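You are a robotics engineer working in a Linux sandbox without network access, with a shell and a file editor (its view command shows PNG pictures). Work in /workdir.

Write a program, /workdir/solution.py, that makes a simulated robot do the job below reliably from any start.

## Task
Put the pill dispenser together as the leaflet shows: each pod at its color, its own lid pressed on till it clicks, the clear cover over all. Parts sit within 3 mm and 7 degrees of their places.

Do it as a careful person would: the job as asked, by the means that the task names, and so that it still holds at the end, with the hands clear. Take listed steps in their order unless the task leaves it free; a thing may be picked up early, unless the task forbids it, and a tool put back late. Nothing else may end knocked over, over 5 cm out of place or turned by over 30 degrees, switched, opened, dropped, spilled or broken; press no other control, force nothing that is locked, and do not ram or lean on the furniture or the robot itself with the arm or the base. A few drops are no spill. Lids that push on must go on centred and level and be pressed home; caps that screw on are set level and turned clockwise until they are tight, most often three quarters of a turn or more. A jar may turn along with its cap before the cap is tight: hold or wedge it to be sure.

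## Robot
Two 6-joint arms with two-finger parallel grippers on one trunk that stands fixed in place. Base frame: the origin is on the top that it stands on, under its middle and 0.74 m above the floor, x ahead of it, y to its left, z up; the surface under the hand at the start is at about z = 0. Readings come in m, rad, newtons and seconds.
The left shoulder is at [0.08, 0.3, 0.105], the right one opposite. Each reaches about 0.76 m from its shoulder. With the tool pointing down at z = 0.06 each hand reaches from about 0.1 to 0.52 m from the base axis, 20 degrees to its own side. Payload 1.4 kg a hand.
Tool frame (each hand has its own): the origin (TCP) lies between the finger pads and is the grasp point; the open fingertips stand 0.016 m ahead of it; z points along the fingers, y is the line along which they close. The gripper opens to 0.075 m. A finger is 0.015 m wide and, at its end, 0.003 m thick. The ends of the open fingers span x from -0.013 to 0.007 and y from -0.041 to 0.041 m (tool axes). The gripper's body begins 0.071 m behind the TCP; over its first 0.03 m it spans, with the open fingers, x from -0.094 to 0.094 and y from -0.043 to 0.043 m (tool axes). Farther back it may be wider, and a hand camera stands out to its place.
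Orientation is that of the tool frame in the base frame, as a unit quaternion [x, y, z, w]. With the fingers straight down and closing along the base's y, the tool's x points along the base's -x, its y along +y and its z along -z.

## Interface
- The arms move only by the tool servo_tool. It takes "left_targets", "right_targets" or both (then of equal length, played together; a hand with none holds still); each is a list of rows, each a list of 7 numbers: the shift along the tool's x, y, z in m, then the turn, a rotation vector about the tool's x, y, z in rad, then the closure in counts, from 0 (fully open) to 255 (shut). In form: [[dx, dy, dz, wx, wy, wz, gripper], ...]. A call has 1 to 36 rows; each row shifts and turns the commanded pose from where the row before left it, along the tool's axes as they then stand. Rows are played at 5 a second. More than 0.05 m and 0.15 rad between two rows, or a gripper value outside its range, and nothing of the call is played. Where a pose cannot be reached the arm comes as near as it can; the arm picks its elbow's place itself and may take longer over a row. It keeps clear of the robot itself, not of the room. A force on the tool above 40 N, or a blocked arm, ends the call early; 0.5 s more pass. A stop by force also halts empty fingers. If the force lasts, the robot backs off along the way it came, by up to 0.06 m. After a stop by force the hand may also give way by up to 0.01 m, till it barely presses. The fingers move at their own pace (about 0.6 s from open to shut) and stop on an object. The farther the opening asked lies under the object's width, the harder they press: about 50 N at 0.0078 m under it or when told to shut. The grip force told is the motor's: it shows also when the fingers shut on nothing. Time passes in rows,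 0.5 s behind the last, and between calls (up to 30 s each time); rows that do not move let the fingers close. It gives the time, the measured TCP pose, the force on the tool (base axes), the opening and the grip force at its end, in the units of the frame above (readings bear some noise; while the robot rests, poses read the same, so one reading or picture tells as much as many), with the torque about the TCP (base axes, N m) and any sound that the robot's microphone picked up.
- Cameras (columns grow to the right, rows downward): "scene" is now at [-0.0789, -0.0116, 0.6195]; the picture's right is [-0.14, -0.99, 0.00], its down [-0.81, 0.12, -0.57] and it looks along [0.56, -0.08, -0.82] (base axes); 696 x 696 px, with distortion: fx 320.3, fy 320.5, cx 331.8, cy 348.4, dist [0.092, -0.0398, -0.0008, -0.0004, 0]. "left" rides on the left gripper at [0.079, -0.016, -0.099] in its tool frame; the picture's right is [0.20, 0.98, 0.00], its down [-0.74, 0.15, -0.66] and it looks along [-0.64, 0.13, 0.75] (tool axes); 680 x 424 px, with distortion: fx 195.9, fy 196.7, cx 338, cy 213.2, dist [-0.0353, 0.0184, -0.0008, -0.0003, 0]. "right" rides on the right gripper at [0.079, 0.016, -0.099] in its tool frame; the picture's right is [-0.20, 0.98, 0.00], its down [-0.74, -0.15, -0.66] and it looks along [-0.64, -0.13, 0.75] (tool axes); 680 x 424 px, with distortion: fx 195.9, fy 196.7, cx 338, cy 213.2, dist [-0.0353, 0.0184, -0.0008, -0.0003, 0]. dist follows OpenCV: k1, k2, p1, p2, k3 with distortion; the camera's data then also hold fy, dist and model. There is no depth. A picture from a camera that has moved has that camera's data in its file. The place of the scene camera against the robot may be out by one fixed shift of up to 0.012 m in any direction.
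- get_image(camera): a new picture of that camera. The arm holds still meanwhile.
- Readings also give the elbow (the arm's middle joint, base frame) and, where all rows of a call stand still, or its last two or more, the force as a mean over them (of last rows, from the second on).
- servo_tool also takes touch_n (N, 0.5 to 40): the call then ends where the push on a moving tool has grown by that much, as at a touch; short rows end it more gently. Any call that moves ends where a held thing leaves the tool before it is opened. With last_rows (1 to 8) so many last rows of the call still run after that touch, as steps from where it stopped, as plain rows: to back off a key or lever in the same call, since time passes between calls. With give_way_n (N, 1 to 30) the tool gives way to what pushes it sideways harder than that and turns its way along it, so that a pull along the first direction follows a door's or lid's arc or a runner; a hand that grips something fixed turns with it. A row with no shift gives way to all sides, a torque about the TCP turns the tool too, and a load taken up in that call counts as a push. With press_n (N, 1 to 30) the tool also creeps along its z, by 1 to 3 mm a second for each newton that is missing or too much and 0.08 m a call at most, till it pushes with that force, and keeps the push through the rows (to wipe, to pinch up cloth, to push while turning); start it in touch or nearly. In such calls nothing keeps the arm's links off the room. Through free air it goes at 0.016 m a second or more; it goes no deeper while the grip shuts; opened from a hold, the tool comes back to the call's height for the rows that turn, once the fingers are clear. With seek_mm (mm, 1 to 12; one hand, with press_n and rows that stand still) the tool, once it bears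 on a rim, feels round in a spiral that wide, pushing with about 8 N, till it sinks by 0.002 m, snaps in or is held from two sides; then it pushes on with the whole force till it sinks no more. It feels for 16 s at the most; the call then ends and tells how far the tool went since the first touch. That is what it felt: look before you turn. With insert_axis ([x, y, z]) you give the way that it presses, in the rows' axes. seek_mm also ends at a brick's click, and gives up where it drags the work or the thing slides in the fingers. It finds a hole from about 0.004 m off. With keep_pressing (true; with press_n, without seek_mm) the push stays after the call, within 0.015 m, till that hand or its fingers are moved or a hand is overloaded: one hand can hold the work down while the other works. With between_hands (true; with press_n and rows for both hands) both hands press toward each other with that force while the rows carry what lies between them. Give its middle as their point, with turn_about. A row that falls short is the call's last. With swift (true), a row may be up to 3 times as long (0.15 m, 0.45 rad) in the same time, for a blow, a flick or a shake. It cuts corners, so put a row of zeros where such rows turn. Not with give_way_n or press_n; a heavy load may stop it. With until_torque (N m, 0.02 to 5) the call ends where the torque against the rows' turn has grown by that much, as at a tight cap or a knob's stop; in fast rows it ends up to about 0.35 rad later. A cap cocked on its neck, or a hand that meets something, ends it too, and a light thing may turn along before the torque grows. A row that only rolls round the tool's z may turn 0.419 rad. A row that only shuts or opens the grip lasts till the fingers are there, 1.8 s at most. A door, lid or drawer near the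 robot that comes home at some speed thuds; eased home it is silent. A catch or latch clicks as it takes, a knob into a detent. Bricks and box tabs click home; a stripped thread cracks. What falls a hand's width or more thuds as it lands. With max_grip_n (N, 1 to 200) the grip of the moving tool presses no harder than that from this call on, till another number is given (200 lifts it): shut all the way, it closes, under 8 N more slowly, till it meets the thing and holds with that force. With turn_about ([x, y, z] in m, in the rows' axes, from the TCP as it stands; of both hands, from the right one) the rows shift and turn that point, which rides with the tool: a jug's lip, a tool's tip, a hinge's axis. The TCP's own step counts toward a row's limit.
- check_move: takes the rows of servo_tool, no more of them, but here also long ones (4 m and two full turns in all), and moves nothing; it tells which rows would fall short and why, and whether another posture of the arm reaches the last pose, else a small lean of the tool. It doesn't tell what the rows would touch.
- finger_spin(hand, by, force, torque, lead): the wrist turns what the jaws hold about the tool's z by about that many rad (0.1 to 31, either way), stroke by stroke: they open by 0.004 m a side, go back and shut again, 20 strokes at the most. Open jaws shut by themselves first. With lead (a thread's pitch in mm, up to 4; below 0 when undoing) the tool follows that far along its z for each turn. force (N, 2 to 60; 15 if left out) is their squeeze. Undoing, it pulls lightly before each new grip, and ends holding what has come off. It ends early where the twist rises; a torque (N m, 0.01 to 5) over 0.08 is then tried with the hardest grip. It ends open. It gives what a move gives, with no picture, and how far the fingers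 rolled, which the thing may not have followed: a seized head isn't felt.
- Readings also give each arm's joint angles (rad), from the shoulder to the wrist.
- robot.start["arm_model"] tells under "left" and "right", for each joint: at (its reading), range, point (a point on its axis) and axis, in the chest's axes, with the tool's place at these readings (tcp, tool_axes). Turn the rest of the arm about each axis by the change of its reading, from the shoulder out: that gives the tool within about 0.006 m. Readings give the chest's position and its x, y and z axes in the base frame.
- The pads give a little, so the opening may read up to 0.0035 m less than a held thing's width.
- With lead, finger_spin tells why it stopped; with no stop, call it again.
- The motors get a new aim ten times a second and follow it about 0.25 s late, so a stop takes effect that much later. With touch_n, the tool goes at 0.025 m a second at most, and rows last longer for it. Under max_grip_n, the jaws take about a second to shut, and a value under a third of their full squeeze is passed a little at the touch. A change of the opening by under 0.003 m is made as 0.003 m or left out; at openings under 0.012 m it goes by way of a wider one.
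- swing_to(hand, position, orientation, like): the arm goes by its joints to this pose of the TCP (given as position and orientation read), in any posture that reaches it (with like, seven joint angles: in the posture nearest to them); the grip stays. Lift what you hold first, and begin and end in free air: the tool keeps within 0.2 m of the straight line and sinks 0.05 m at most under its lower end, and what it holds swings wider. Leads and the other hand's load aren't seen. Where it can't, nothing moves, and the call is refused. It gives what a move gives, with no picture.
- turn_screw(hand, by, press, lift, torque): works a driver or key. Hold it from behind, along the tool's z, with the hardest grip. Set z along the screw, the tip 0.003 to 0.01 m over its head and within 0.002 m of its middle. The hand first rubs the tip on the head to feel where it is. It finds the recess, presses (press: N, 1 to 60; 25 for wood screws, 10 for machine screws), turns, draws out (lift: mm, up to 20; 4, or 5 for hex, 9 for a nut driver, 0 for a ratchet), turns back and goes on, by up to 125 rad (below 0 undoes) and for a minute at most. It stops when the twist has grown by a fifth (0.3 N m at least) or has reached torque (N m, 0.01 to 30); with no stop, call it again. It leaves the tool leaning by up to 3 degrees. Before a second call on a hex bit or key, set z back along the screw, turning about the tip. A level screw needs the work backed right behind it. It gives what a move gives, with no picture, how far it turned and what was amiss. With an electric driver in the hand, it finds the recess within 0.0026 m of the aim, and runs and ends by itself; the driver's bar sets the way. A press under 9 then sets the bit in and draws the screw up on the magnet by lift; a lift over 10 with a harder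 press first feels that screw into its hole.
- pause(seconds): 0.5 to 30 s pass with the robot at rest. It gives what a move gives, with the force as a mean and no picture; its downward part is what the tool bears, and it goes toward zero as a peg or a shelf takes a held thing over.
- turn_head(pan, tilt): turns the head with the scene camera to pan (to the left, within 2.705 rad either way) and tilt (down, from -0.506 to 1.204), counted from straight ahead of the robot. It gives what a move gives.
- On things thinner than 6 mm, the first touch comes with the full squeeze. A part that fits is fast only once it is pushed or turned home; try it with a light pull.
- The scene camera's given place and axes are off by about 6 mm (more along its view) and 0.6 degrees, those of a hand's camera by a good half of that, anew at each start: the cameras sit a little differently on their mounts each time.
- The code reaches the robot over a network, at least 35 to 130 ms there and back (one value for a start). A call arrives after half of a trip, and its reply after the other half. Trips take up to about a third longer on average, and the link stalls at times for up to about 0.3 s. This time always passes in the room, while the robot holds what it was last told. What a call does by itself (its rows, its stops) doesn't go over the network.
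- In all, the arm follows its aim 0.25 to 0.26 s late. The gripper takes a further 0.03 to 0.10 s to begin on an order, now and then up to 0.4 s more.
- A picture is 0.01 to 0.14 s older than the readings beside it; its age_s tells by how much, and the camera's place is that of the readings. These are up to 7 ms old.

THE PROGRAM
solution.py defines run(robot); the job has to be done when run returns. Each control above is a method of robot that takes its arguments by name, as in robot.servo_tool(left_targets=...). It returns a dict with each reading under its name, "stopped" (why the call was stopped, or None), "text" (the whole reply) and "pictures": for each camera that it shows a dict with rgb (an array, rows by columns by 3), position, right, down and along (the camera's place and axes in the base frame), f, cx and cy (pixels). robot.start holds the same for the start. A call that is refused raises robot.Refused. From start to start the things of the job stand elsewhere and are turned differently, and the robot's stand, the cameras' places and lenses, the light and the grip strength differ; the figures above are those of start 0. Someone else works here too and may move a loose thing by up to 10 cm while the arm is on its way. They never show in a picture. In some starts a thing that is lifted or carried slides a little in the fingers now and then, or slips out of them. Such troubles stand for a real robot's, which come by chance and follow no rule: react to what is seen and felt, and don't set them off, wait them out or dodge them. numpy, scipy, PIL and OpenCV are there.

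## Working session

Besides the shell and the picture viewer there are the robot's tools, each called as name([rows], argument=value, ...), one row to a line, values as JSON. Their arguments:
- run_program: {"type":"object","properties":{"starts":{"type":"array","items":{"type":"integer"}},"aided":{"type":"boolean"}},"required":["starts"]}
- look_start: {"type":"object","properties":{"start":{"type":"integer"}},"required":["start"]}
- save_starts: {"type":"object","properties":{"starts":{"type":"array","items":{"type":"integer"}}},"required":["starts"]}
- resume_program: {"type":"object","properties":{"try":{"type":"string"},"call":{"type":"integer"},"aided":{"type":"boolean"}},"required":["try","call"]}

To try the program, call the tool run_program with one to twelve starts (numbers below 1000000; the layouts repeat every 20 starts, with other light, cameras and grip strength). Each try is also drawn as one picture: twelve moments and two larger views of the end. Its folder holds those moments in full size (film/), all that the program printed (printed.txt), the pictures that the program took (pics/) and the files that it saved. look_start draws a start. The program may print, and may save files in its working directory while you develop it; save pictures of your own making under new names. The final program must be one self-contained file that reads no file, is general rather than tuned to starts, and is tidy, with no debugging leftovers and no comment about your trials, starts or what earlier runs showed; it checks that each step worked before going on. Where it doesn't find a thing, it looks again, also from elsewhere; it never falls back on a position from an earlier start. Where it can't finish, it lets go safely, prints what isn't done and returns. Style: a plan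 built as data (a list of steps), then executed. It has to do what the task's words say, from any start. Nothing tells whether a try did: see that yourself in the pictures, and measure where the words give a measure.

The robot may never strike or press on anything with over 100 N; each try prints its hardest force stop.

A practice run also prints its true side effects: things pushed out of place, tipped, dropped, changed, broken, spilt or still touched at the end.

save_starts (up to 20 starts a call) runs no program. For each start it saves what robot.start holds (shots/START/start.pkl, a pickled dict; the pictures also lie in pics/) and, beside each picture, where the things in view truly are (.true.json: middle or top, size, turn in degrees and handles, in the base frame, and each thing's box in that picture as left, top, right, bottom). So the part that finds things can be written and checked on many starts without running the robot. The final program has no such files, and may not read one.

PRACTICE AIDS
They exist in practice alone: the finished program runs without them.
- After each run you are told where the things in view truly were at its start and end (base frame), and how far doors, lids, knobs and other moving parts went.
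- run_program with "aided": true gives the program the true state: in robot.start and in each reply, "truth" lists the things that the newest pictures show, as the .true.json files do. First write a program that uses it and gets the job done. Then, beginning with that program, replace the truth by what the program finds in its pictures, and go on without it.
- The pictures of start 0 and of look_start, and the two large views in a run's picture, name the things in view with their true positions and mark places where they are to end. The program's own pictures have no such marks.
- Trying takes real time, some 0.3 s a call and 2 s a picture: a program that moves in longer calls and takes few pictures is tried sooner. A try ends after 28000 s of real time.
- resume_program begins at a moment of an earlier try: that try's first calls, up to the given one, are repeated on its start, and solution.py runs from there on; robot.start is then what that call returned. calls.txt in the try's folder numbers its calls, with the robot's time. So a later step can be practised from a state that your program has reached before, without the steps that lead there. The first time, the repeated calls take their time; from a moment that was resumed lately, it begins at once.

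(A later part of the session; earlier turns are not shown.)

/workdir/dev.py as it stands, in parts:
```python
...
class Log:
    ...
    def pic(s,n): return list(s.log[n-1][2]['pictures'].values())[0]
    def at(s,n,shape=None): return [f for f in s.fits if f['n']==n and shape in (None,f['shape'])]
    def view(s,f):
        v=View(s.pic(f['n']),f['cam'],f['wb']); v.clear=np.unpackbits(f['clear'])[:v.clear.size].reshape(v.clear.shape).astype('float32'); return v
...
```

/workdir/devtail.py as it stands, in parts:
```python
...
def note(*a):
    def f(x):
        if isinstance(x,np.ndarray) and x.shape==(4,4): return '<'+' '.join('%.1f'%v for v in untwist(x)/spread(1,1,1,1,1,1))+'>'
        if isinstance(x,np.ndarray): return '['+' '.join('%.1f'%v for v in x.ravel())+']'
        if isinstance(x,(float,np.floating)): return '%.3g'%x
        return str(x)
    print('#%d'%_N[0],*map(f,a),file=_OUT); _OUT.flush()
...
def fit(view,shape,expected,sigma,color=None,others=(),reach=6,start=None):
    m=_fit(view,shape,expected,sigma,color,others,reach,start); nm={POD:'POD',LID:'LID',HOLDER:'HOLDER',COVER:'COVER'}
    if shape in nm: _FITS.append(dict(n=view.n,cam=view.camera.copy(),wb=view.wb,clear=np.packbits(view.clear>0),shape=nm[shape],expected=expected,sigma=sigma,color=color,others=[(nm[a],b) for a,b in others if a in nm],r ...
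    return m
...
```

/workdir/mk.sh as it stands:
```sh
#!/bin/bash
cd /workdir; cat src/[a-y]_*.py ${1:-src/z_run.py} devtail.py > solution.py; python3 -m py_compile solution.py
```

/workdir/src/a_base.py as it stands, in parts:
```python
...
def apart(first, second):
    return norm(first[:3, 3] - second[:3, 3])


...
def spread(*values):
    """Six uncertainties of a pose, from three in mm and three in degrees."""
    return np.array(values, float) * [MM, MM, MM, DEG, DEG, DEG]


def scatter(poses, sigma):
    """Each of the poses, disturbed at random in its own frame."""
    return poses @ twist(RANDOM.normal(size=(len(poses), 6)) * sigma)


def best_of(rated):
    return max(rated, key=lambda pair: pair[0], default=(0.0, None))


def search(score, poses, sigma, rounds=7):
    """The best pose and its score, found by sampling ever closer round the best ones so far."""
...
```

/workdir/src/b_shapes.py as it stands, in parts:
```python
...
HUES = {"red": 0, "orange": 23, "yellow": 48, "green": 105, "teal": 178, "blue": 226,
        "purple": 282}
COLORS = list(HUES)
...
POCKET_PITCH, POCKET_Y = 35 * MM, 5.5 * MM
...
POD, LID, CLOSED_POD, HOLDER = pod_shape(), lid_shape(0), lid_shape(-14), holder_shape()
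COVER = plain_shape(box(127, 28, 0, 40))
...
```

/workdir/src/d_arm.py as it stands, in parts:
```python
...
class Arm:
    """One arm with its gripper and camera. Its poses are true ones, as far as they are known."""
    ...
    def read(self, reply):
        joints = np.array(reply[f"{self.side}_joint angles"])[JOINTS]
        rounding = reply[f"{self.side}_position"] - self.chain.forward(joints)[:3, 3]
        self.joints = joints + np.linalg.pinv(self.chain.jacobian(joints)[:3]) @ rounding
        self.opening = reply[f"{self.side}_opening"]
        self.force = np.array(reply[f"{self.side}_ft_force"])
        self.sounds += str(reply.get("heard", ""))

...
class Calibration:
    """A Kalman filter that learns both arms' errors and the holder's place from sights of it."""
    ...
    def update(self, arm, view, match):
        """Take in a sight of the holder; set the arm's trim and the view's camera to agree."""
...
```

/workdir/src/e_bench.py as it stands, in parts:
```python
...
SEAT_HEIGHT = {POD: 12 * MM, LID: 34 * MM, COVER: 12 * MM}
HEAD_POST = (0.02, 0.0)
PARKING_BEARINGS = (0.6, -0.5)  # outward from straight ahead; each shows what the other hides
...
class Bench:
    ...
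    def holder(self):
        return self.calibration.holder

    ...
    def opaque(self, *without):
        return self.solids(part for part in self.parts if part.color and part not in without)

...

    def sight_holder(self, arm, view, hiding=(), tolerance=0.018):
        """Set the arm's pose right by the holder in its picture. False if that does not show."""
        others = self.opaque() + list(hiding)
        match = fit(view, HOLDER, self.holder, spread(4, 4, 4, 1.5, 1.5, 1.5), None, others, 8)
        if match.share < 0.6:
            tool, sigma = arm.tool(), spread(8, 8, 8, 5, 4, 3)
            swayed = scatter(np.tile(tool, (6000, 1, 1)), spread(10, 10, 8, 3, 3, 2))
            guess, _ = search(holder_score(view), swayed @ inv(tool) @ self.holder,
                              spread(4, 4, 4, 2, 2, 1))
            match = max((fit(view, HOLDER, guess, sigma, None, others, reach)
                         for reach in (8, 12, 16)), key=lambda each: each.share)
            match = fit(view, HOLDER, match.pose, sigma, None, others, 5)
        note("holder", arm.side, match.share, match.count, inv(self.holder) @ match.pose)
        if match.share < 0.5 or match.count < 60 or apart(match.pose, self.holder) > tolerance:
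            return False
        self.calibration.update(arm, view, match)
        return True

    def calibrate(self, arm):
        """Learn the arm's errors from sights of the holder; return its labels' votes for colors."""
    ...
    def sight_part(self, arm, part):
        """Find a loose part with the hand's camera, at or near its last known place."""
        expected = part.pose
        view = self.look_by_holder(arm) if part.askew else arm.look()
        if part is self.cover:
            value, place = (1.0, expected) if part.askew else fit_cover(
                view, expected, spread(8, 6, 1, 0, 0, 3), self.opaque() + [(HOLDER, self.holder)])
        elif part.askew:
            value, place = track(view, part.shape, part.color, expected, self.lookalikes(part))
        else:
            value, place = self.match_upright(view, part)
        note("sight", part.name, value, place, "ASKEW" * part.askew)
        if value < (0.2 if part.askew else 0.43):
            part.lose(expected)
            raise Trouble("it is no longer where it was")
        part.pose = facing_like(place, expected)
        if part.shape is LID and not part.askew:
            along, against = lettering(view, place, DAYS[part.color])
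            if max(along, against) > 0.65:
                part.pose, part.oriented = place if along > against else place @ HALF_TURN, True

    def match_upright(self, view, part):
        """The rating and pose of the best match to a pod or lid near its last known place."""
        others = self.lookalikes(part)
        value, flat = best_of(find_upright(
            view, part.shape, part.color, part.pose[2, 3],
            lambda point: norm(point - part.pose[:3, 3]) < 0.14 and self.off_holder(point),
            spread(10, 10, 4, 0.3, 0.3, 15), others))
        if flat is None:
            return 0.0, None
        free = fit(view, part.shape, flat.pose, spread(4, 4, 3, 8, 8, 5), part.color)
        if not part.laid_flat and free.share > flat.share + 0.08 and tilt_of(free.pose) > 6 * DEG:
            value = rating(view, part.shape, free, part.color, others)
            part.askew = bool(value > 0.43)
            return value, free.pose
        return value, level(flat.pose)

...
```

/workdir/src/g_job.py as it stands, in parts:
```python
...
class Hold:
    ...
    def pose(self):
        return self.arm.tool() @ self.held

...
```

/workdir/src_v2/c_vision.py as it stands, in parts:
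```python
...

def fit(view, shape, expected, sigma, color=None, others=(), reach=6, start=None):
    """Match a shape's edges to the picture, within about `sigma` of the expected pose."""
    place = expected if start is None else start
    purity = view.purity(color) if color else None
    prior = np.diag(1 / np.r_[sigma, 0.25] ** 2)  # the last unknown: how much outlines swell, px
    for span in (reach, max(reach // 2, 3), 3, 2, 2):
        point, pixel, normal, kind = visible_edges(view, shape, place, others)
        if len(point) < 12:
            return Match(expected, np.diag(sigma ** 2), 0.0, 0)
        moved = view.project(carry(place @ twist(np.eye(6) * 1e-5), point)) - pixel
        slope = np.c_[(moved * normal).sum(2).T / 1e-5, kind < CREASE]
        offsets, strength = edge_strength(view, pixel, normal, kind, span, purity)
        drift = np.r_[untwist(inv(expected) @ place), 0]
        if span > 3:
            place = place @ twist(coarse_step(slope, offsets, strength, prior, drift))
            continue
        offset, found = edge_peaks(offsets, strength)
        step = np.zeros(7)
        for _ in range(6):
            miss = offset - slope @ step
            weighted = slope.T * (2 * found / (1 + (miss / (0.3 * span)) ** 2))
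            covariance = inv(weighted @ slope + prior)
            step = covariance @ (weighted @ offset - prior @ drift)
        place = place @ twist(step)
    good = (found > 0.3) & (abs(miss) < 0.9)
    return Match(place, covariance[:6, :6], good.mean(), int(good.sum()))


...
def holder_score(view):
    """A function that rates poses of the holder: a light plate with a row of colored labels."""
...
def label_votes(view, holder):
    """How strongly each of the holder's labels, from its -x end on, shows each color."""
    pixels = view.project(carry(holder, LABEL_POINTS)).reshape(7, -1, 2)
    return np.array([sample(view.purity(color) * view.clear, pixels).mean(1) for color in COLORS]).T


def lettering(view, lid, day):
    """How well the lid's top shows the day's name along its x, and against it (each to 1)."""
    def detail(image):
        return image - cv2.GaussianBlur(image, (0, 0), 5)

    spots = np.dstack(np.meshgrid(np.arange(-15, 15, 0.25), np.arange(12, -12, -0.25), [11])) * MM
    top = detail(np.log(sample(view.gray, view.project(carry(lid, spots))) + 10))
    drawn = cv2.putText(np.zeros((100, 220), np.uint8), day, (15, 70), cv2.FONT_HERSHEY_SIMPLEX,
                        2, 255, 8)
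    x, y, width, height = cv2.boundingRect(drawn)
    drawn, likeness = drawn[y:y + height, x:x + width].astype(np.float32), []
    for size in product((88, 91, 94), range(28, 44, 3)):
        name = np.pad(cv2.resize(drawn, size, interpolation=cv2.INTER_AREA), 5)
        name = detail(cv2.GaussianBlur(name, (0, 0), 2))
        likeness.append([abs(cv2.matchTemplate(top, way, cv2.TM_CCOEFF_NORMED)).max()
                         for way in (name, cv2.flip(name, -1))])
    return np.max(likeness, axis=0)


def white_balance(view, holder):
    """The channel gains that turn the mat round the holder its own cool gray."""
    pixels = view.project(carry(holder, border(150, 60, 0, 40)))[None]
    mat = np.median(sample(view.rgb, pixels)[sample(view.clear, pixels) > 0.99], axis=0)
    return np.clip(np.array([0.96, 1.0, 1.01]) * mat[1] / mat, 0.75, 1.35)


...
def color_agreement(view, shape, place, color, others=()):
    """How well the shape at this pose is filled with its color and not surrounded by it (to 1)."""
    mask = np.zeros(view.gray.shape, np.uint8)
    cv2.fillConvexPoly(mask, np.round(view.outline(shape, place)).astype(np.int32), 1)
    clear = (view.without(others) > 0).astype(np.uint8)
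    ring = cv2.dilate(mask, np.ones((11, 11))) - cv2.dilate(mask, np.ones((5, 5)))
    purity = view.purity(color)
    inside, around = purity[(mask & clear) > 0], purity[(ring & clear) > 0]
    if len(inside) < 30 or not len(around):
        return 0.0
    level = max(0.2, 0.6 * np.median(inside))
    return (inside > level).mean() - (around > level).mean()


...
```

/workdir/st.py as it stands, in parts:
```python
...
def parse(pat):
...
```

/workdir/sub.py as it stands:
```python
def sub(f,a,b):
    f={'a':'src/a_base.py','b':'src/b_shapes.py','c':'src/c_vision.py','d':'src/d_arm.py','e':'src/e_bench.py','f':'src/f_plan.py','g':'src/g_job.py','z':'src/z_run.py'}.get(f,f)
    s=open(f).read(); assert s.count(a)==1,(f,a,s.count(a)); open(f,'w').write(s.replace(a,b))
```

```bash
cd /workdir && python3 - <<'E'
from sub import sub
sub('e','''        others = self.opaque() + list(hiding)
        match = fit(view, HOLDER, self.holder, spread(4, 4, 4, 1.5, 1.5, 1.5), None, others, 8)
        if match.share < 0.6:
            tool, sigma = arm.tool(), spread(8, 8, 8, 5, 4, 3)
            swayed = scatter(np.tile(tool, (6000, 1, 1)), spread(10, 10, 8, 3, 3, 2))
            guess, _ = search(holder_score(view), swayed @ inv(tool) @ self.holder,
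                              spread(4, 4, 4, 2, 2, 1))
            match = max((fit(view, HOLDER, guess, sigma, None, others, reach)
                         for reach in (8, 12, 16)), key=lambda each: each.share)
            match = fit(view, HOLDER, match.pose, sigma, None, others, 5)
        note("holder", arm.side, match.share, match.count, inv(self.holder) @ match.pose)
        if match.share < 0.5 or match.count < 60 or apart(match.pose, self.holder) > tolerance:
            return False
        self.calibration.update(arm, view, match)
        return True
''','''        tool, rated = arm.tool(), []
        for match in holder_matches(view, self.holder, tool, self.opaque() + list(hiding)):
            if (match.count > 50 and apart(match.pose @ inv(self.holder) @ tool, tool) < tolerance
                    and (not self.order or labels_agree(view, match.pose, self.order))):
                rated.append((match.share, match))
                if match.share > 0.6:
                    break
        share, match = best_of(rated)
        note("holder", arm.side, share, match and match.count, match and inv(self.holder) @ match.pose, len(rated))
        if share > 0.45:
            self.calibration.update(arm, view, match)
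        return share > 0.45
''')
sub('e','hiding=(), tolerance=0.018','hiding=(), tolerance=0.02')
sub('c','''def lettering(view''','''def labels_agree(view, holder, order):
    """Whether the labels have their colors, unlike in a match that is out by one pocket."""
    votes = label_votes(view, holder)[:, [COLORS.index(color) for color in order]]
    return votes.trace() >= max(votes.trace(1), votes.trace(-1))


def holder_matches(view, expected, tool, others):
    """Matches of the holder to a hand's view: first where it is expected, then farther off."""
    yield fit(view, HOLDER, expected, spread(4, 4, 4, 1.5, 1.5, 1.5), None, others, 8)
    swayed = scatter(np.tile(tool, (6000, 1, 1)), spread(10, 10, 8, 3, 3, 2))
    guess, _ = search(holder_score(view), swayed @ inv(tool) @ expected, spread(4, 4, 4, 2, 2, 1))
    for pockets, reach in product((0, -1, 1), (8, 12, 16)):
        place, sigma = guess @ pose((pockets * POCKET_PITCH, 0, 0)), spread(8, 8, 8, 5, 4, 3)
        place = fit(view, HOLDER, place, sigma, None, others, reach).pose
        yield fit(view, HOLDER, place, sigma, None, others, 5)


def lettering(view''')
sub('c','''    level = max(0.2, 0.6 * np.median(inside))
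    return (inside > level).mean() - (around > level).mean()''','''    least = max(0.16, 0.55 * np.median(inside))
    return (inside > least).mean() - (around > least).mean()''')
sub('b','"purple": 282','"purple": 285')
sub('e','''if value < (0.2 if part.askew else 0.43):''','''if value < (0.2 if part.askew else SURE[part.shape]):''')
sub('e','''part.askew = bool(value > 0.43)''','''part.askew = bool(value > SURE[part.shape])''')
sub('e','''HEAD_POST =''','''SURE = {POD: 0.43, LID: 0.34, COVER: 0.43}  # ratings that only an upright part reaches
HEAD_POST =''')
sub('c',''', reach=6, start=None):''',''', reach=6):''')
sub('c','''    place = expected if start is None else start
    purity = view.purity(color) if color else None
''','''    place, purity = expected, view.purity(color) if color else None
''')
sub('devtail.py','others,reach,start); nm','others,reach); nm')
E
cat > n5.py <<'E'
exec(open('/workdir/dev.py').read())
for run in sorted(glob.glob('runs/015*')):
    L=Log(run[5:])
    for n in sorted({f['n'] for f in L.fits}):
        F=L.at(n,'HOLDER')
        if not F or L.pic(n)['rgb'].shape[0]>500: continue
        f=F[0]; v=L.view(f); others=[(globals()[a],b) for a,b in f['others']]
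        if not labels_agree(v,F[-1]['pose'],COLORS): print('DISAGREE',run,n)
        if len(F)>1:
            side=L.log[n-1][1]['camera']
            class R: start=L.start
            tool=v.camera@inv(Arm(R,side).mount)
            print(run[-7:],n,' '.join('%.2f/%d/%d%s'%(m.share,m.count,1e3*apart(m.pose@inv(f['expected'])@tool,tool),'' if labels_agree(v,m.pose,COLORS) else 'x') for m in holder_matches(v,f['expected'],tool,others)))
E
python3 n5.py
```

```text
start10 7 0.37/178/6 0.85/432/14 0.86/433/14 0.85/430/14 0.77/383/38x 0.77/384/38x 0.77/385/38x 0.73/371/37x 0.73/371/37x 0.73/369/37x
DISAGREE runs/015_start10 71
start10 71 0.00/0/0 0.00/0/24x 0.00/0/24x 0.00/0/24x 0.00/0/23x 0.00/0/23x 0.00/0/23x 0.00/0/55 0.00/0/55 0.00/0/55
start11 16 0.19/92/14 0.72/352/15 0.71/349/15 0.71/349/15 0.62/300/48x 0.62/301/47x 0.62/299/47x 0.62/310/25x 0.63/315/25x 0.62/310/25x
DISAGREE runs/015_start11 242
start11 242 0.30/35/4 0.56/75/26x 0.57/76/26x 0.58/77/26x 0.66/68/13 0.66/68/13 0.62/61/18 0.51/74/60x 0.51/75/60x 0.53/77/60x
start11 293 0.34/43/7x 0.68/81/19 0.59/91/14 0.58/89/14 0.50/64/51x 0.50/81/49x 0.56/92/42x 0.55/56/25x 0.55/71/27x 0.55/71/27x
start14 7 0.36/173/10 0.66/335/23 0.65/333/23 0.65/333/23 0.55/278/31x 0.55/279/31x 0.55/278/31x 0.57/283/48x 0.57/285/48x 0.58/288/48x
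start14 16 0.34/165/5 0.78/377/12 0.78/377/12 0.77/376/12 0.66/318/38x 0.67/321/38x 0.67/320/38x 0.67/338/36x 0.66/337/36x 0.66/337/36x
_start4 7 0.35/164/8 0.76/383/14 0.77/384/14 0.77/386/14 0.69/337/37x 0.69/338/37x 0.69/338/37x 0.68/335/37x 0.70/341/37x 0.70/341/37x
_start4 16 0.47/213/12 0.95/454/18 0.95/454/18 0.95/454/18 0.84/392/45x 0.84/391/45x 0.84/391/45x 0.84/407/31x 0.84/407/31x 0.84/407/31x
DISAGREE runs/015_start4 460
_start4 460 0.60/91/0 0.50/104/35 0.50/99/36x 0.47/95/37x 0.43/57/36x 0.48/63/29x 0.44/58/38x 0.39/82/55x 0.37/70/50x 0.42/84/54x
_start6 7 0.27/126/4x 0.80/400/24 0.82/410/24 0.82/408/24 0.71/354/20x 0.71/357/20x 0.72/359/20x 0.72/366/56x 0.71/361/56x 0.72/363/57x
DISAGREE runs/015_start6 321
_start6 321 0.00/0/0 0.36/18/51 0.37/19/51 0.34/17/51 0.62/20/48 0.66/21/48x 0.62/20/49x 0.20/16/71x 0.21/18/70x 0.16/13/59x
_start7 7 0.48/238/8 0.76/377/14 0.76/377/14 0.77/379/14 0.65/332/48x 0.64/328/48x 0.65/333/48x 0.63/313/22x 0.63/311/22x 0.63/310/22x
DISAGREE runs/015_start8 11
_start8 11 0.74/267/14 0.63/216/10x 0.72/227/37x 0.51/183/56 0.67/252/29 0.73/265/25 0.67/251/28 0.60/177/34x 0.47/149/49x 0.47/150/49x
DISAGREE runs/015_start8 13
_start8 13 0.55/109/5 0.38/138/24x 0.42/120/49x 0.42/119/49x 0.51/132/19x 0.50/129/19x 0.42/124/38x 0.37/133/67x 0.37/136/69x 0.36/132/66x
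_start9 7 0.43/211/3 0.79/394/11 0.78/392/11 0.78/390/11 0.69/344/39x 0.70/346/39x 0.69/343/39x 0.66/331/33x 0.68/339/33x 0.68/332/33x
_start9 16 0.31/151/3 0.75/373/21 0.76/379/21 0.75/374/21 0.65/322/37x 0.65/322/37x 0.65/321/37x 0.65/332/44x 0.65/331/44x 0.66/333/44x
```

```bash
cd /workdir && python3 - <<'E'
from sub import sub
sub('e','''        self.calibration = Calibration(self.arms, holder)
        votes = sum(self.calibrate(arm) for arm in self.arms[::-1])
        self.order = [COLORS[k] for k in linear_sum_assignment(-votes)[1]]
        note(self.order == COLORS, np.diag(votes) * 10)
''','''        self.calibration, self.votes = Calibration(self.arms, holder), np.zeros((7, 7))
        self.read_labels(view)
        for arm in self.arms[::-1]:
            self.calibrate(arm)
''')
sub('e','''    def find_holder(self):''','''    def read_labels(self, view):
        """Learn from one more view in which order the colors stand on the holder."""
        self.votes += label_votes(view, self.holder)
        self.order = [COLORS[k] for k in linear_sum_assignment(-self.votes)[1]]
        note("labels", self.order == COLORS, np.diag(self.votes) * 10)

    def find_holder(self):''')
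sub('e','''                    and (not self.order or labels_agree(view, match.pose, self.order))):''','''                    and labels_agree(view, match.pose, self.order)):''')
sub('e','''        """Learn the arm's errors from sights of the holder; return its labels' votes for colors."""''','''        """Learn the arm's errors from sights of the holder in several postures."""''')
sub('e','''        along = facing - np.copysign(1.4, facing)
        votes = []
''','''        along, sights = facing - np.copysign(1.4, facing), 0
''')
sub('e','''tolerance=0.03 if votes else 0.06):
                if not votes:
                    arm.white_balance *= white_balance(view, self.holder)
                votes.append(label_votes(view, self.holder))
''','''tolerance=0.03 if sights else 0.06):
                if not sights:
                    arm.white_balance *= white_balance(view, self.holder)
                self.read_labels(view)
                sights += 1
''')
sub('e','if len(votes) < 2:','if sights < 2:')
sub('e','''        self.calibration = self.order = self.scene = self.layout = self.cover_place = None
''','''        self.calibration = self.votes = self.order = None
        self.scene = None  # the last view of the whole bench
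        self.layout = None  # where the holder stood at first; the mat and leaflet go by that
        self.cover_place = None  # where the cover last stood on the bench
''')
E
./mk.sh
```

```text
(no output)
```

run_program(starts=[12,13,15,16,17,18,19,28], aided=true)

```text
start 12: the program ran to its end; ended at 23 s after 13 calls; force stops 0; side effects: none; picture: runs/016_start12/film.png
truly, at the start (base frame, m): red pill pod middle [0.317, 0.242, 0.014], turned 177.0 degrees; orange pill pod middle [0.176, 0.076, 0.014], turned 165.0 degrees; yellow pill pod middle [0.407, 0.282, 0.014], turned -11.0 degrees; green pill pod middle [0.26, 0.288, 0.013], turned -4.0 degrees; teal pill pod middle [0.423, 0.132, 0.014], turned -108.0 degrees; blue pill pod middle [0.218, 0.176, 0.014], turned -86.0 degrees; purple pill pod middle [0.346, 0.11, 0.014], turned -176.0 degrees; dispenser cover middle [0.426, -0.048, 0.02], turned -82.0 degrees; red pod lid middle [0.275, -0.354, 0.005], turned 161.0 degrees; orange pod lid middle [0.455, -0.23, 0.005], turned -77.0 degrees; yellow pod lid middle [0.366, -0.243, 0.005], turned -88.0 degrees; green pod lid middle [0.476, -0.315, 0.005], turned 4.0 degrees; teal pod lid middle [0.286, -0.283, 0.005], turned 75.0 degrees; blue pod lid middle [0.402, -0.309, 0.005], turned 119.0 degrees; purple pod lid middle [0.339, -0.377, 0.005], turned -87.0 degrees; pill pod board middle [0.341, -0.059, -0.003], turned -82.0 degrees
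truly, at the end (base frame, m): red pill pod middle [0.317, 0.242, 0.014], turned 177.0 degrees; orange pill pod middle [0.176, 0.076, 0.014], turned 165.0 degrees; yellow pill pod middle [0.407, 0.282, 0.014], turned -11.0 degrees; green pill pod middle [0.26, 0.288, 0.013], turned -4.0 degrees; teal pill pod middle [0.423, 0.132, 0.014], turned -108.0 degrees; blue pill pod middle [0.218, 0.176, 0.014], turned -86.0 degrees; purple pill pod middle [0.346, 0.11, 0.014], turned -176.0 degrees; dispenser cover middle [0.426, -0.048, 0.02], turned -82.0 degrees; red pod lid middle [0.275, -0.354, 0.005], turned 161.0 degrees; orange pod lid middle [0.455, -0.23, 0.005], turned -77.0 degrees; yellow pod lid middle [0.366, -0.243, 0.005], turned -88.0 degrees; green pod lid middle [0.476, -0.315, 0.005], turned 4.0 degrees; teal pod lid middle [0.286, -0.283, 0.005], turned 75.0 degrees; blue pod lid middle [0.402, -0.309, 0.005], turned 119.0 degrees; purple pod lid middle [0.339, -0.377, 0.005], turned -87.0 degrees; pill pod holder middle [0.301, -0.065, 0.01], turned -82.0 degrees
Traceback (most recent call last):
  File "solution.py", line 1902, in run
    try: _run(_Spy(robot))
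         ~~~~^^^^^^^^^^^^^
  File "solution.py", line 1857, in run
    step(job, *arguments)
    ~~~~^^^^^^^^^^^^^^^^^
  File "solution.py", line 1611, in survey
    self.bench.survey()
    ~~~~~~~~~~~~~~~~~^^
  File "solution.py", line 1189, in survey
    self.calibrate(arm)
    ~~~~~~~~~~~~~~^^^^^
  File "solution.py", line 1251, in calibrate
    return sum(votes)
               ^^^^^
NameError: name 'votes' is not defined. Did you mean: 'self.votes'?

start 13: the program ran to its end; ended at 24 s after 13 calls; force stops 0; side effects: none; picture: runs/016_start13/film.png
truly, at the start (base frame, m): red pill pod middle [0.316, 0.251, 0.019], turned -8.0 degrees; orange pill pod middle [0.215, 0.175, 0.019], turned -84.0 degrees; yellow pill pod middle [0.362, 0.309, 0.019], turned -154.0 degrees; green pill pod middle [0.235, 0.311, 0.019], turned -81.0 degrees; teal pill pod middle [0.392, 0.209, 0.019], turned -73.0 degrees; blue pill pod middle [0.031, 0.103, 0.013], turned -150.0 degrees; purple pill pod middle [0.304, 0.192, 0.019], turned -77.0 degrees; dispenser cover middle [0.432, 0.008, 0.025], turned 119.0 degrees; red pod lid middle [0.306, -0.242, 0.011], turned -49.0 degrees; orange pod lid middle [0.462, -0.154, 0.011], turned -74.0 degrees; yellow pod lid middle [0.355, -0.186, 0.011], turned -171.0 degrees; green pod lid middle [0.465, -0.232, 0.011], turned -1.0 degrees; teal pod lid middle [0.238, -0.149, 0.011], turned -152.0 degrees; blue pod lid middle [0.386, -0.235, 0.011], turned -76.0 degrees; purple pod lid middle [0.344, -0.334, 0.011], turned -164.0 degrees; coral towel middle [0.399, -0.523, 0.021], its own corners [[0.338, -0.42, 0.005], [0.32, -0.533, 0.006], [0.323, -0.654, 0.007], [0.373, -0.432, 0.042]], 29% lying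 open
truly, at the end (base frame, m): red pill pod middle [0.316, 0.251, 0.019], turned -8.0 degrees; orange pill pod middle [0.215, 0.175, 0.019], turned -84.0 degrees; yellow pill pod middle [0.362, 0.309, 0.019], turned -154.0 degrees; green pill pod middle [0.235, 0.311, 0.019], turned -81.0 degrees; teal pill pod middle [0.392, 0.209, 0.019], turned -73.0 degrees; blue pill pod middle [0.031, 0.103, 0.013], turned -150.0 degrees; purple pill pod middle [0.304, 0.192, 0.019], turned -77.0 degrees; dispenser cover middle [0.432, 0.008, 0.025], turned 119.0 degrees; red pod lid middle [0.306, -0.242, 0.011], turned -49.0 degrees; orange pod lid middle [0.462, -0.154, 0.011], turned -74.0 degrees; yellow pod lid middle [0.355, -0.186, 0.011], turned -171.0 degrees; green pod lid middle [0.465, -0.232, 0.011], turned -1.0 degrees; teal pod lid middle [0.238, -0.149, 0.011], turned -152.0 degrees; blue pod lid middle [0.386, -0.235, 0.011], turned -76.0 degrees; purple pod lid middle [0.344, -0.334, 0.011], turned -164.0 degrees; pill pod holder middle [0.299, 0.003, 0.015], turned -79.0 degrees
Traceback (most recent call last):
  File "solution.py", line 1902, in run
    try: _run(_Spy(robot))
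         ~~~~^^^^^^^^^^^^^
  File "solution.py", line 1857, in run
    step(job, *arguments)
    ~~~~^^^^^^^^^^^^^^^^^
  File "solution.py", line 1611, in survey
    self.bench.survey()
    ~~~~~~~~~~~~~~~~~^^
  File "solution.py", line 1189, in survey
    self.calibrate(arm)
    ~~~~~~~~~~~~~~^^^^^
  File "solution.py", line 1251, in calibrate
    return sum(votes)
               ^^^^^
NameError: name 'votes' is not defined. Did you mean: 'self.votes'?

start 15: the program ran to its end; ended at 23 s after 13 calls; force stops 0; side effects: none; picture: runs/016_start15/film.png
truly, at the start (base frame, m): red pill pod middle [0.291, 0.162, 0.016], turned -86.0 degrees; orange pill pod middle [0.129, 0.058, 0.014], turned 153.0 degrees; yellow pill pod middle [0.359, 0.21, 0.016], turned 151.0 degrees; green pill pod middle [0.272, 0.268, 0.015], turned 102.0 degrees; teal pill pod middle [0.381, 0.097, 0.016], turned -84.0 degrees; blue pill pod middle [0.065, 0.117, 0.01], turned -141.0 degrees; purple pill pod middle [0.291, 0.097, 0.016], turned -88.0 degrees; dispenser cover middle [0.357, -0.084, 0.022], turned -79.0 degrees; red pod lid middle [0.203, -0.338, 0.008], turned -93.0 degrees; orange pod lid middle [0.347, -0.271, 0.008], turned -12.0 degrees; yellow pod lid middle [0.293, -0.273, 0.008], turned -96.0 degrees; green pod lid middle [0.352, -0.35, 0.008], turned 30.0 degrees; teal pod lid middle [0.121, -0.184, 0.005], turned -121.0 degrees; blue pod lid middle [0.293, -0.338, 0.008], turned -87.0 degrees; purple pod lid middle [0.248, -0.403, 0.008], turned -95.0 degrees; pill dispenser leaflet middle [0.559, -0.118, 0.129], turned -90.0 degrees
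truly, at the end (base frame, m): red pill pod middle [0.291, 0.162, 0.016], turned -86.0 degrees; orange pill pod middle [0.129, 0.058, 0.014], turned 153.0 degrees; yellow pill pod middle [0.359, 0.21, 0.016], turned 151.0 degrees; green pill pod middle [0.272, 0.268, 0.015], turned 102.0 degrees; teal pill pod middle [0.381, 0.097, 0.016], turned -84.0 degrees; blue pill pod middle [0.065, 0.117, 0.01], turned -141.0 degrees; purple pill pod middle [0.291, 0.097, 0.016], turned -88.0 degrees; dispenser cover middle [0.357, -0.084, 0.022], turned -79.0 degrees; red pod lid middle [0.203, -0.338, 0.008], turned -93.0 degrees; orange pod lid middle [0.347, -0.271, 0.008], turned -12.0 degrees; yellow pod lid middle [0.293, -0.273, 0.008], turned -96.0 degrees; green pod lid middle [0.352, -0.35, 0.008], turned 30.0 degrees; teal pod lid middle [0.121, -0.184, 0.005], turned -121.0 degrees; blue pod lid middle [0.293, -0.338, 0.008], turned -87.0 degrees; purple pod lid middle [0.248, -0.403, 0.008], turned -95.0 degrees; pill pod holder middle [0.252, -0.088, 0.012], turned -90.0 degrees
Traceback (most recent call last):
  File "solution.py", line 1902, in run
    try: _run(_Spy(robot))
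         ~~~~^^^^^^^^^^^^^
  File "solution.py", line 1857, in run
    step(job, *arguments)
    ~~~~^^^^^^^^^^^^^^^^^
  File "solution.py", line 1611, in survey
    self.bench.survey()
    ~~~~~~~~~~~~~~~~~^^
  File "solution.py", line 1189, in survey
    self.calibrate(arm)
    ~~~~~~~~~~~~~~^^^^^
  File "solution.py", line 1251, in calibrate
    return sum(votes)
               ^^^^^
NameError: name 'votes' is not defined. Did you mean: 'self.votes'?

start 16: the program ran to its end; ended at 22 s after 13 calls; force stops 0; side effects: none; picture: runs/016_start16/film.png
truly, at the start (base frame, m): red pill pod middle [0.293, 0.102, 0.014], turned 126.0 degrees; orange pill pod middle [0.227, 0.016, 0.014], turned -79.0 degrees; yellow pill pod middle [0.355, 0.163, 0.014], turned -18.0 degrees; green pill pod middle [0.227, 0.21, 0.012], turned -38.0 degrees; teal pill pod middle [0.415, 0.073, 0.014], turned -71.0 degrees; blue pill pod middle [0.192, 0.122, 0.014], turned 16.0 degrees; purple pill pod middle [0.328, 0.052, 0.014], turned -75.0 degrees; dispenser cover middle [0.43, -0.089, 0.02], turned -71.0 degrees; red pod lid middle [0.338, -0.392, 0.005], turned -80.0 degrees; orange pod lid middle [0.519, -0.265, 0.005], turned -39.0 degrees; yellow pod lid middle [0.396, -0.328, 0.005], turned 91.0 degrees; green pod lid middle [0.513, -0.351, 0.005], turned -75.0 degrees; teal pod lid middle [0.261, -0.266, 0.005], turned -76.0 degrees; blue pod lid middle [0.426, -0.371, 0.005], turned -74.0 degrees; purple pod lid middle [0.397, -0.445, 0.005], turned -82.0 degrees; pill pod holder middle [0.33, -0.137, 0.01], turned -77.0 degrees
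truly, at the end (base frame, m): red pill pod middle [0.293, 0.102, 0.014], turned 126.0 degrees; orange pill pod middle [0.227, 0.016, 0.014], turned -79.0 degrees; yellow pill pod middle [0.355, 0.163, 0.014], turned -18.0 degrees; green pill pod middle [0.227, 0.21, 0.012], turned -38.0 degrees; teal pill pod middle [0.415, 0.073, 0.014], turned -71.0 degrees; blue pill pod middle [0.192, 0.122, 0.014], turned 16.0 degrees; purple pill pod middle [0.328, 0.052, 0.014], turned -75.0 degrees; dispenser cover middle [0.43, -0.089, 0.02], turned -71.0 degrees; red pod lid middle [0.338, -0.392, 0.005], turned -80.0 degrees; orange pod lid middle [0.519, -0.265, 0.005], turned -39.0 degrees; yellow pod lid middle [0.396, -0.328, 0.005], turned 91.0 degrees; green pod lid middle [0.513, -0.351, 0.005], turned -75.0 degrees; teal pod lid middle [0.261, -0.266, 0.005], turned -76.0 degrees; blue pod lid middle [0.426, -0.371, 0.005], turned -74.0 degrees; purple pod lid middle [0.397, -0.445, 0.005], turned -82.0 degrees; pill pod holder middle [0.33, -0.137, 0.01], turned -77.0 degrees
Traceback (most recent call last):
  File "solution.py", line 1902, in run
    try: _run(_Spy(robot))
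         ~~~~^^^^^^^^^^^^^
  File "solution.py", line 1857, in run
    step(job, *arguments)
    ~~~~^^^^^^^^^^^^^^^^^
  File "solution.py", line 1611, in survey
    self.bench.survey()
    ~~~~~~~~~~~~~~~~~^^
  File "solution.py", line 1189, in survey
    self.calibrate(arm)
    ~~~~~~~~~~~~~~^^^^^
  File "solution.py", line 1251, in calibrate
    return sum(votes)
               ^^^^^
NameError: name 'votes' is not defined. Did you mean: 'self.votes'?

start 17: the program ran to its end; ended at 23 s after 13 calls; force stops 0; side effects: none; picture: runs/016_start17/film.png
truly, at the start (base frame, m): red pill pod middle [0.356, 0.247, 0.017], turned 138.0 degrees; orange pill pod middle [0.203, 0.105, 0.017], turned -124.0 degrees; yellow pill pod middle [0.419, 0.298, 0.017], turned 54.0 degrees; green pill pod middle [0.266, 0.281, 0.017], turned -79.0 degrees; teal pill pod middle [0.427, 0.184, 0.017], turned -71.0 degrees; blue pill pod middle [0.175, 0.187, 0.016], turned -98.0 degrees; purple pill pod middle [0.339, 0.164, 0.017], turned -75.0 degrees; dispenser cover middle [0.464, 0.003, 0.023], turned -77.0 degrees; red pod lid middle [0.369, -0.285, 0.009], turned 149.0 degrees; orange pod lid middle [0.51, -0.176, 0.009], turned -72.0 degrees; yellow pod lid middle [0.444, -0.178, 0.009], turned -176.0 degrees; green pod lid middle [0.541, -0.236, 0.009], turned 180.0 degrees; teal pod lid middle [0.261, -0.216, 0.007], turned -121.0 degrees; blue pod lid middle [0.464, -0.25, 0.009], turned -6.0 degrees; purple pod lid middle [0.408, -0.333, 0.009], turned -82.0 degrees; coral towel middle [0.46, -0.547, 0.019], its own corners [[0.396, -0.446, 0.003], [0.382, -0.559, 0.004], [0.389, -0.68, 0.005], [0.431, -0.457, 0.04]], 29% lying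 open
truly, at the end (base frame, m): red pill pod middle [0.356, 0.247, 0.017], turned 138.0 degrees; orange pill pod middle [0.203, 0.105, 0.017], turned -124.0 degrees; yellow pill pod middle [0.419, 0.298, 0.017], turned 54.0 degrees; green pill pod middle [0.266, 0.281, 0.017], turned -79.0 degrees; teal pill pod middle [0.427, 0.184, 0.017], turned -71.0 degrees; blue pill pod middle [0.175, 0.187, 0.016], turned -98.0 degrees; purple pill pod middle [0.339, 0.164, 0.017], turned -75.0 degrees; dispenser cover middle [0.464, 0.003, 0.023], turned -77.0 degrees; red pod lid middle [0.369, -0.285, 0.009], turned 149.0 degrees; orange pod lid middle [0.51, -0.176, 0.009], turned -72.0 degrees; yellow pod lid middle [0.444, -0.178, 0.009], turned -176.0 degrees; green pod lid middle [0.541, -0.236, 0.009], turned 180.0 degrees; teal pod lid middle [0.261, -0.216, 0.007], turned -121.0 degrees; blue pod lid middle [0.464, -0.25, 0.009], turned -6.0 degrees; purple pod lid middle [0.408, -0.333, 0.009], turned -82.0 degrees; pill pod holder middle [0.342, -0.025, 0.013], turned -77.0 degrees
Traceback (most recent call last):
  File "solution.py", line 1902, in run
    try: _run(_Spy(robot))
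         ~~~~^^^^^^^^^^^^^
  File "solution.py", line 1857, in run
    step(job, *arguments)
    ~~~~^^^^^^^^^^^^^^^^^
  File "solution.py", line 1611, in survey
    self.bench.survey()
    ~~~~~~~~~~~~~~~~~^^
  File "solution.py", line 1189, in survey
    self.calibrate(arm)
    ~~~~~~~~~~~~~~^^^^^
  File "solution.py", line 1251, in calibrate
    return sum(votes)
               ^^^^^
NameError: name 'votes' is not defined. Did you mean: 'self.votes'?

start 18: the program ran to its end; ended at 23 s after 13 calls; force stops 0; side effects: none; picture: runs/016_start18/film.png
truly, at the start (base frame, m): red pill pod middle [0.334, 0.206, 0.01], turned -82.0 degrees; orange pill pod middle [0.202, 0.134, 0.01], turned 174.0 degrees; yellow pill pod middle [0.442, 0.22, 0.01], turned 137.0 degrees; green pill pod middle [0.3, 0.291, 0.01], turned 89.0 degrees; teal pill pod middle [0.428, 0.148, 0.01], turned -80.0 degrees; blue pill pod middle [0.239, 0.231, 0.01], turned -176.0 degrees; purple pill pod middle [0.339, 0.141, 0.01], turned -84.0 degrees; dispenser cover middle [0.453, -0.024, 0.016], turned -84.0 degrees; red pod lid middle [0.282, -0.3, 0.002], turned -89.0 degrees; orange pod lid middle [0.457, -0.221, 0.002], turned -81.0 degrees; yellow pod lid middle [0.377, -0.237, 0.002], turned 36.0 degrees; green pod lid middle [0.468, -0.317, 0.002], turned -21.0 degrees; teal pod lid middle [0.223, -0.183, 0.002], turned -53.0 degrees; blue pod lid middle [0.399, -0.319, 0.002], turned 164.0 degrees; purple pod lid middle [0.355, -0.382, 0.002], turned -77.0 degrees; pill pod board middle [0.353, -0.044, -0.007], turned -86.0 degrees
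truly, at the end (base frame, m): red pill pod middle [0.334, 0.206, 0.01], turned -82.0 degrees; orange pill pod middle [0.202, 0.134, 0.01], turned 174.0 degrees; yellow pill pod middle [0.442, 0.22, 0.01], turned 137.0 degrees; green pill pod middle [0.3, 0.291, 0.01], turned 89.0 degrees; teal pill pod middle [0.428, 0.148, 0.01], turned -80.0 degrees; blue pill pod middle [0.239, 0.231, 0.01], turned -176.0 degrees; purple pill pod middle [0.339, 0.141, 0.01], turned -84.0 degrees; dispenser cover middle [0.453, -0.024, 0.016], turned -84.0 degrees; red pod lid middle [0.282, -0.3, 0.002], turned -89.0 degrees; orange pod lid middle [0.457, -0.221, 0.002], turned -81.0 degrees; yellow pod lid middle [0.377, -0.237, 0.002], turned 36.0 degrees; green pod lid middle [0.468, -0.317, 0.002], turned -21.0 degrees; teal pod lid middle [0.223, -0.183, 0.002], turned -53.0 degrees; blue pod lid middle [0.399, -0.319, 0.002], turned 164.0 degrees; purple pod lid middle [0.355, -0.382, 0.002], turned -77.0 degrees; pill pod holder middle [0.312, -0.047, 0.006], turned -86.0 degrees
Traceback (most recent call last):
  File "solution.py", line 1902, in run
    try: _run(_Spy(robot))
         ~~~~^^^^^^^^^^^^^
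  File "solution.py", line 1857, in run
    step(job, *arguments)
    ~~~~^^^^^^^^^^^^^^^^^
  File "solution.py", line 1611, in survey
    self.bench.survey()
    ~~~~~~~~~~~~~~~~~^^
  File "solution.py", line 1189, in survey
    self.calibrate(arm)
    ~~~~~~~~~~~~~~^^^^^
  File "solution.py", line 1251, in calibrate
    return sum(votes)
               ^^^^^
NameError: name 'votes' is not defined. Did you mean: 'self.votes'?

start 19: the program ran to its end; ended at 24 s after 13 calls; force stops 0; side effects: none; picture: runs/016_start19/film.png
truly, at the start (base frame, m): red pill pod middle [0.283, 0.252, 0.013], turned -78.0 degrees; orange pill pod middle [0.168, 0.104, 0.013], turned 32.0 degrees; yellow pill pod middle [0.375, 0.254, 0.013], turned 20.0 degrees; green pill pod middle [0.23, 0.31, 0.013], turned -84.0 degrees; teal pill pod middle [0.382, 0.201, 0.013], turned -76.0 degrees; blue pill pod middle [0.167, 0.266, 0.013], turned 156.0 degrees; purple pill pod middle [0.311, 0.174, 0.013], turned 59.0 degrees; dispenser cover middle [0.403, 0.017, 0.019], turned -82.0 degrees; red pod lid middle [0.263, -0.289, 0.005], turned 3.0 degrees; orange pod lid middle [0.434, -0.166, 0.005], turned -77.0 degrees; yellow pod lid middle [0.324, -0.172, 0.005], turned -17.0 degrees; green pod lid middle [0.452, -0.278, 0.005], turned -166.0 degrees; teal pod lid middle [0.178, -0.192, 0.002], turned -150.0 degrees; blue pod lid middle [0.381, -0.24, 0.005], turned 136.0 degrees; purple pod lid middle [0.319, -0.314, 0.005], turned -87.0 degrees; pill dispenser leaflet middle [0.574, 0.121, 0.126], turned -80.0 degrees
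truly, at the end (base frame, m): red pill pod middle [0.283, 0.252, 0.013], turned -78.0 degrees; orange pill pod middle [0.168, 0.104, 0.013], turned 32.0 degrees; yellow pill pod middle [0.375, 0.254, 0.013], turned 20.0 degrees; green pill pod middle [0.23, 0.31, 0.013], turned -84.0 degrees; teal pill pod middle [0.382, 0.201, 0.013], turned -76.0 degrees; blue pill pod middle [0.167, 0.266, 0.013], turned 156.0 degrees; purple pill pod middle [0.311, 0.174, 0.013], turned 59.0 degrees; dispenser cover middle [0.403, 0.017, 0.019], turned -82.0 degrees; red pod lid middle [0.263, -0.289, 0.005], turned 3.0 degrees; orange pod lid middle [0.434, -0.166, 0.005], turned -77.0 degrees; yellow pod lid middle [0.324, -0.172, 0.005], turned -17.0 degrees; green pod lid middle [0.452, -0.278, 0.005], turned -166.0 degrees; teal pod lid middle [0.178, -0.192, 0.002], turned -150.0 degrees; blue pod lid middle [0.381, -0.24, 0.005], turned 136.0 degrees; purple pod lid middle [0.319, -0.314, 0.005], turned -87.0 degrees; pill pod holder middle [0.279, -0.001, 0.009], turned -82.0 degrees
Traceback (most recent call last):
  File "solution.py", line 1902, in run
    try: _run(_Spy(robot))
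         ~~~~^^^^^^^^^^^^^
  File "solution.py", line 1857, in run
    step(job, *arguments)
    ~~~~^^^^^^^^^^^^^^^^^
  File "solution.py", line 1611, in survey
    self.bench.survey()
    ~~~~~~~~~~~~~~~~~^^
  File "solution.py", line 1189, in survey
    self.calibrate(arm)
    ~~~~~~~~~~~~~~^^^^^
  File "solution.py", line 1251, in calibrate
    return sum(votes)
               ^^^^^
NameError: name 'votes' is not defined. Did you mean: 'self.votes'?

start 28: the program ran to its end; ended at 24 s after 13 calls; force stops 0; side effects: none; picture: runs/016_start28/film.png
truly, at the start (base frame, m): red pill pod middle [0.309, 0.571, 0.016], turned 88.0 degrees; orange pill pod middle [0.169, 0.405, 0.016], turned 157.0 degrees; yellow pill pod middle [0.403, 0.548, 0.016], turned 173.0 degrees; green pill pod middle [0.238, 0.592, 0.016], turned 68.0 degrees; teal pill pod middle [0.389, 0.483, 0.016], turned -146.0 degrees; blue pill pod middle [0.004, 0.481, 0.01], turned -164.0 degrees; purple pill pod middle [0.307, 0.481, 0.016], turned -148.0 degrees; dispenser cover middle [0.429, 0.262, 0.022], turned 84.0 degrees; red pod lid middle [0.243, 0.02, 0.008], turned -89.0 degrees; orange pod lid middle [0.397, 0.074, 0.008], turned -47.0 degrees; yellow pod lid middle [0.309, 0.099, 0.008], turned -120.0 degrees; green pod lid middle [0.419, -0.008, 0.008], turned 173.0 degrees; teal pod lid middle [0.193, 0.075, 0.008], turned 2.0 degrees; blue pod lid middle [0.321, 0.012, 0.008], turned -71.0 degrees; purple pod lid middle [0.292, -0.042, 0.008], turned -91.0 degrees; coral towel middle [0.309, -0.262, 0.018], its own corners [[0.262, -0.151, 0.002], [0.23, -0.261, 0.003], [0.218, -0.382, 0.004], [0.295, -0.169, 0.039]], 29% lying open
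truly, at the end (base frame, m): red pill pod middle [0.309, 0.571, 0.016], turned 88.0 degrees; orange pill pod middle [0.169, 0.405, 0.016], turned 157.0 degrees; yellow pill pod middle [0.403, 0.548, 0.016], turned 173.0 degrees; green pill pod middle [0.238, 0.592, 0.016], turned 68.0 degrees; teal pill pod middle [0.389, 0.483, 0.016], turned -146.0 degrees; blue pill pod middle [0.004, 0.481, 0.01], turned -164.0 degrees; purple pill pod middle [0.307, 0.481, 0.016], turned -148.0 degrees; dispenser cover middle [0.429, 0.262, 0.022], turned 84.0 degrees; red pod lid middle [0.243, 0.02, 0.008], turned -89.0 degrees; orange pod lid middle [0.397, 0.074, 0.008], turned -47.0 degrees; yellow pod lid middle [0.309, 0.099, 0.008], turned -120.0 degrees; green pod lid middle [0.419, -0.008, 0.008], turned 173.0 degrees; teal pod lid middle [0.193, 0.075, 0.008], turned 2.0 degrees; blue pod lid middle [0.321, 0.012, 0.008], turned -71.0 degrees; purple pod lid middle [0.292, -0.042, 0.008], turned -91.0 degrees; pill pod holder middle [0.277, 0.272, 0.012], turned -86.0 degrees
Traceback (most recent call last):
  File "solution.py", line 1902, in run
    try: _run(_Spy(robot))
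         ~~~~^^^^^^^^^^^^^
  File "solution.py", line 1857, in run
    step(job, *arguments)
    ~~~~^^^^^^^^^^^^^^^^^
  File "solution.py", line 1611, in survey
    self.bench.survey()
    ~~~~~~~~~~~~~~~~~^^
  File "solution.py", line 1189, in survey
    self.calibrate(arm)
    ~~~~~~~~~~~~~~^^^^^
  File "solution.py", line 1251, in calibrate
    return sum(votes)
               ^^^^^
NameError: name 'votes' is not defined. Did you mean: 'self.votes'?
```

```bash
cd /workdir && python3 - <<'E'
from sub import sub
sub('e','''        return sum(votes)
''','')
E
cat > lint.py <<'E'
import sys,dis,builtins,ast,re,collections
src=open('/workdir/solution.py').read(); code=compile(src,'s','exec'); G={}; exec(code,G)
def walk(c):
    for i in dis.get_instructions(c):
        if i.opname=='LOAD_GLOBAL' and i.argval not in G and not hasattr(builtins,i.argval) and i.argval!='_OUT': print('UNDEFINED',i.argval,'in',c.co_name)
    for k in c.co_consts:
        if hasattr(k,'co_code'): walk(k)
walk(code)
main=src.split('# ---- development logging')[0]; tree=ast.parse(main); W=collections.Counter(re.findall(r'\w+',main))
defined=set()
for n in ast.walk(tree):
    if isinstance(n,(ast.FunctionDef,ast.ClassDef)):
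        defined.add(n.name)
        if W[n.name]<2 and n.name!='run': print('UNUSED',n.name)
    if isinstance(n,ast.Attribute) and isinstance(n.ctx,ast.Store): defined.add(n.attr)
    if isinstance(n,ast.Name) and isinstance(n.ctx,ast.Store):
        defined.add(n.id)
        if W[n.id]<2: print('UNUSED',n.id)
for n in ast.walk(tree):
    if isinstance(n,ast.Attribute) and n.attr not in defined and re.search(r'(^|\.)(self|bench|arm|part|hold|grasp|planner|view|shape)$',ast.unparse(n.value)): print('ATTR?',ast.unparse(n))
if '-l' in sys.argv:
    for i,l in enumerate(main.split('\n'),1):
        if len(l)>100 and 'note(' not in l: print('LONG',i,l.strip()[:60])
E
sed -i 's/python3 -m py_compile solution.py/python3 lint.py/' mk.sh; ./mk.sh; grep labels runs/016*/notes.txt | grep '#5 '
```

```text
runs/016_start12/notes.txt:#5 labels True [1.2 4.7 4.1 1.0 0.3 0.6 0.0]
runs/016_start13/notes.txt:#5 labels True [1.8 3.8 3.7 2.1 1.7 1.5 0.9]
runs/016_start15/notes.txt:#5 labels True [2.9 4.0 3.8 1.8 1.4 1.4 0.9]
runs/016_start16/notes.txt:#5 labels True [2.6 3.7 3.5 1.7 1.8 1.7 1.3]
runs/016_start17/notes.txt:#5 labels True [2.0 3.7 3.7 2.4 2.4 2.2 1.3]
runs/016_start18/notes.txt:#5 labels True [2.3 4.1 3.9 1.8 1.6 1.6 0.5]
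runs/016_start19/notes.txt:#5 labels True [2.0 3.6 3.5 1.6 1.2 1.1 0.7]
runs/016_start28/notes.txt:#5 labels True [2.0 4.0 3.8 2.1 1.8 1.6 0.8]
```

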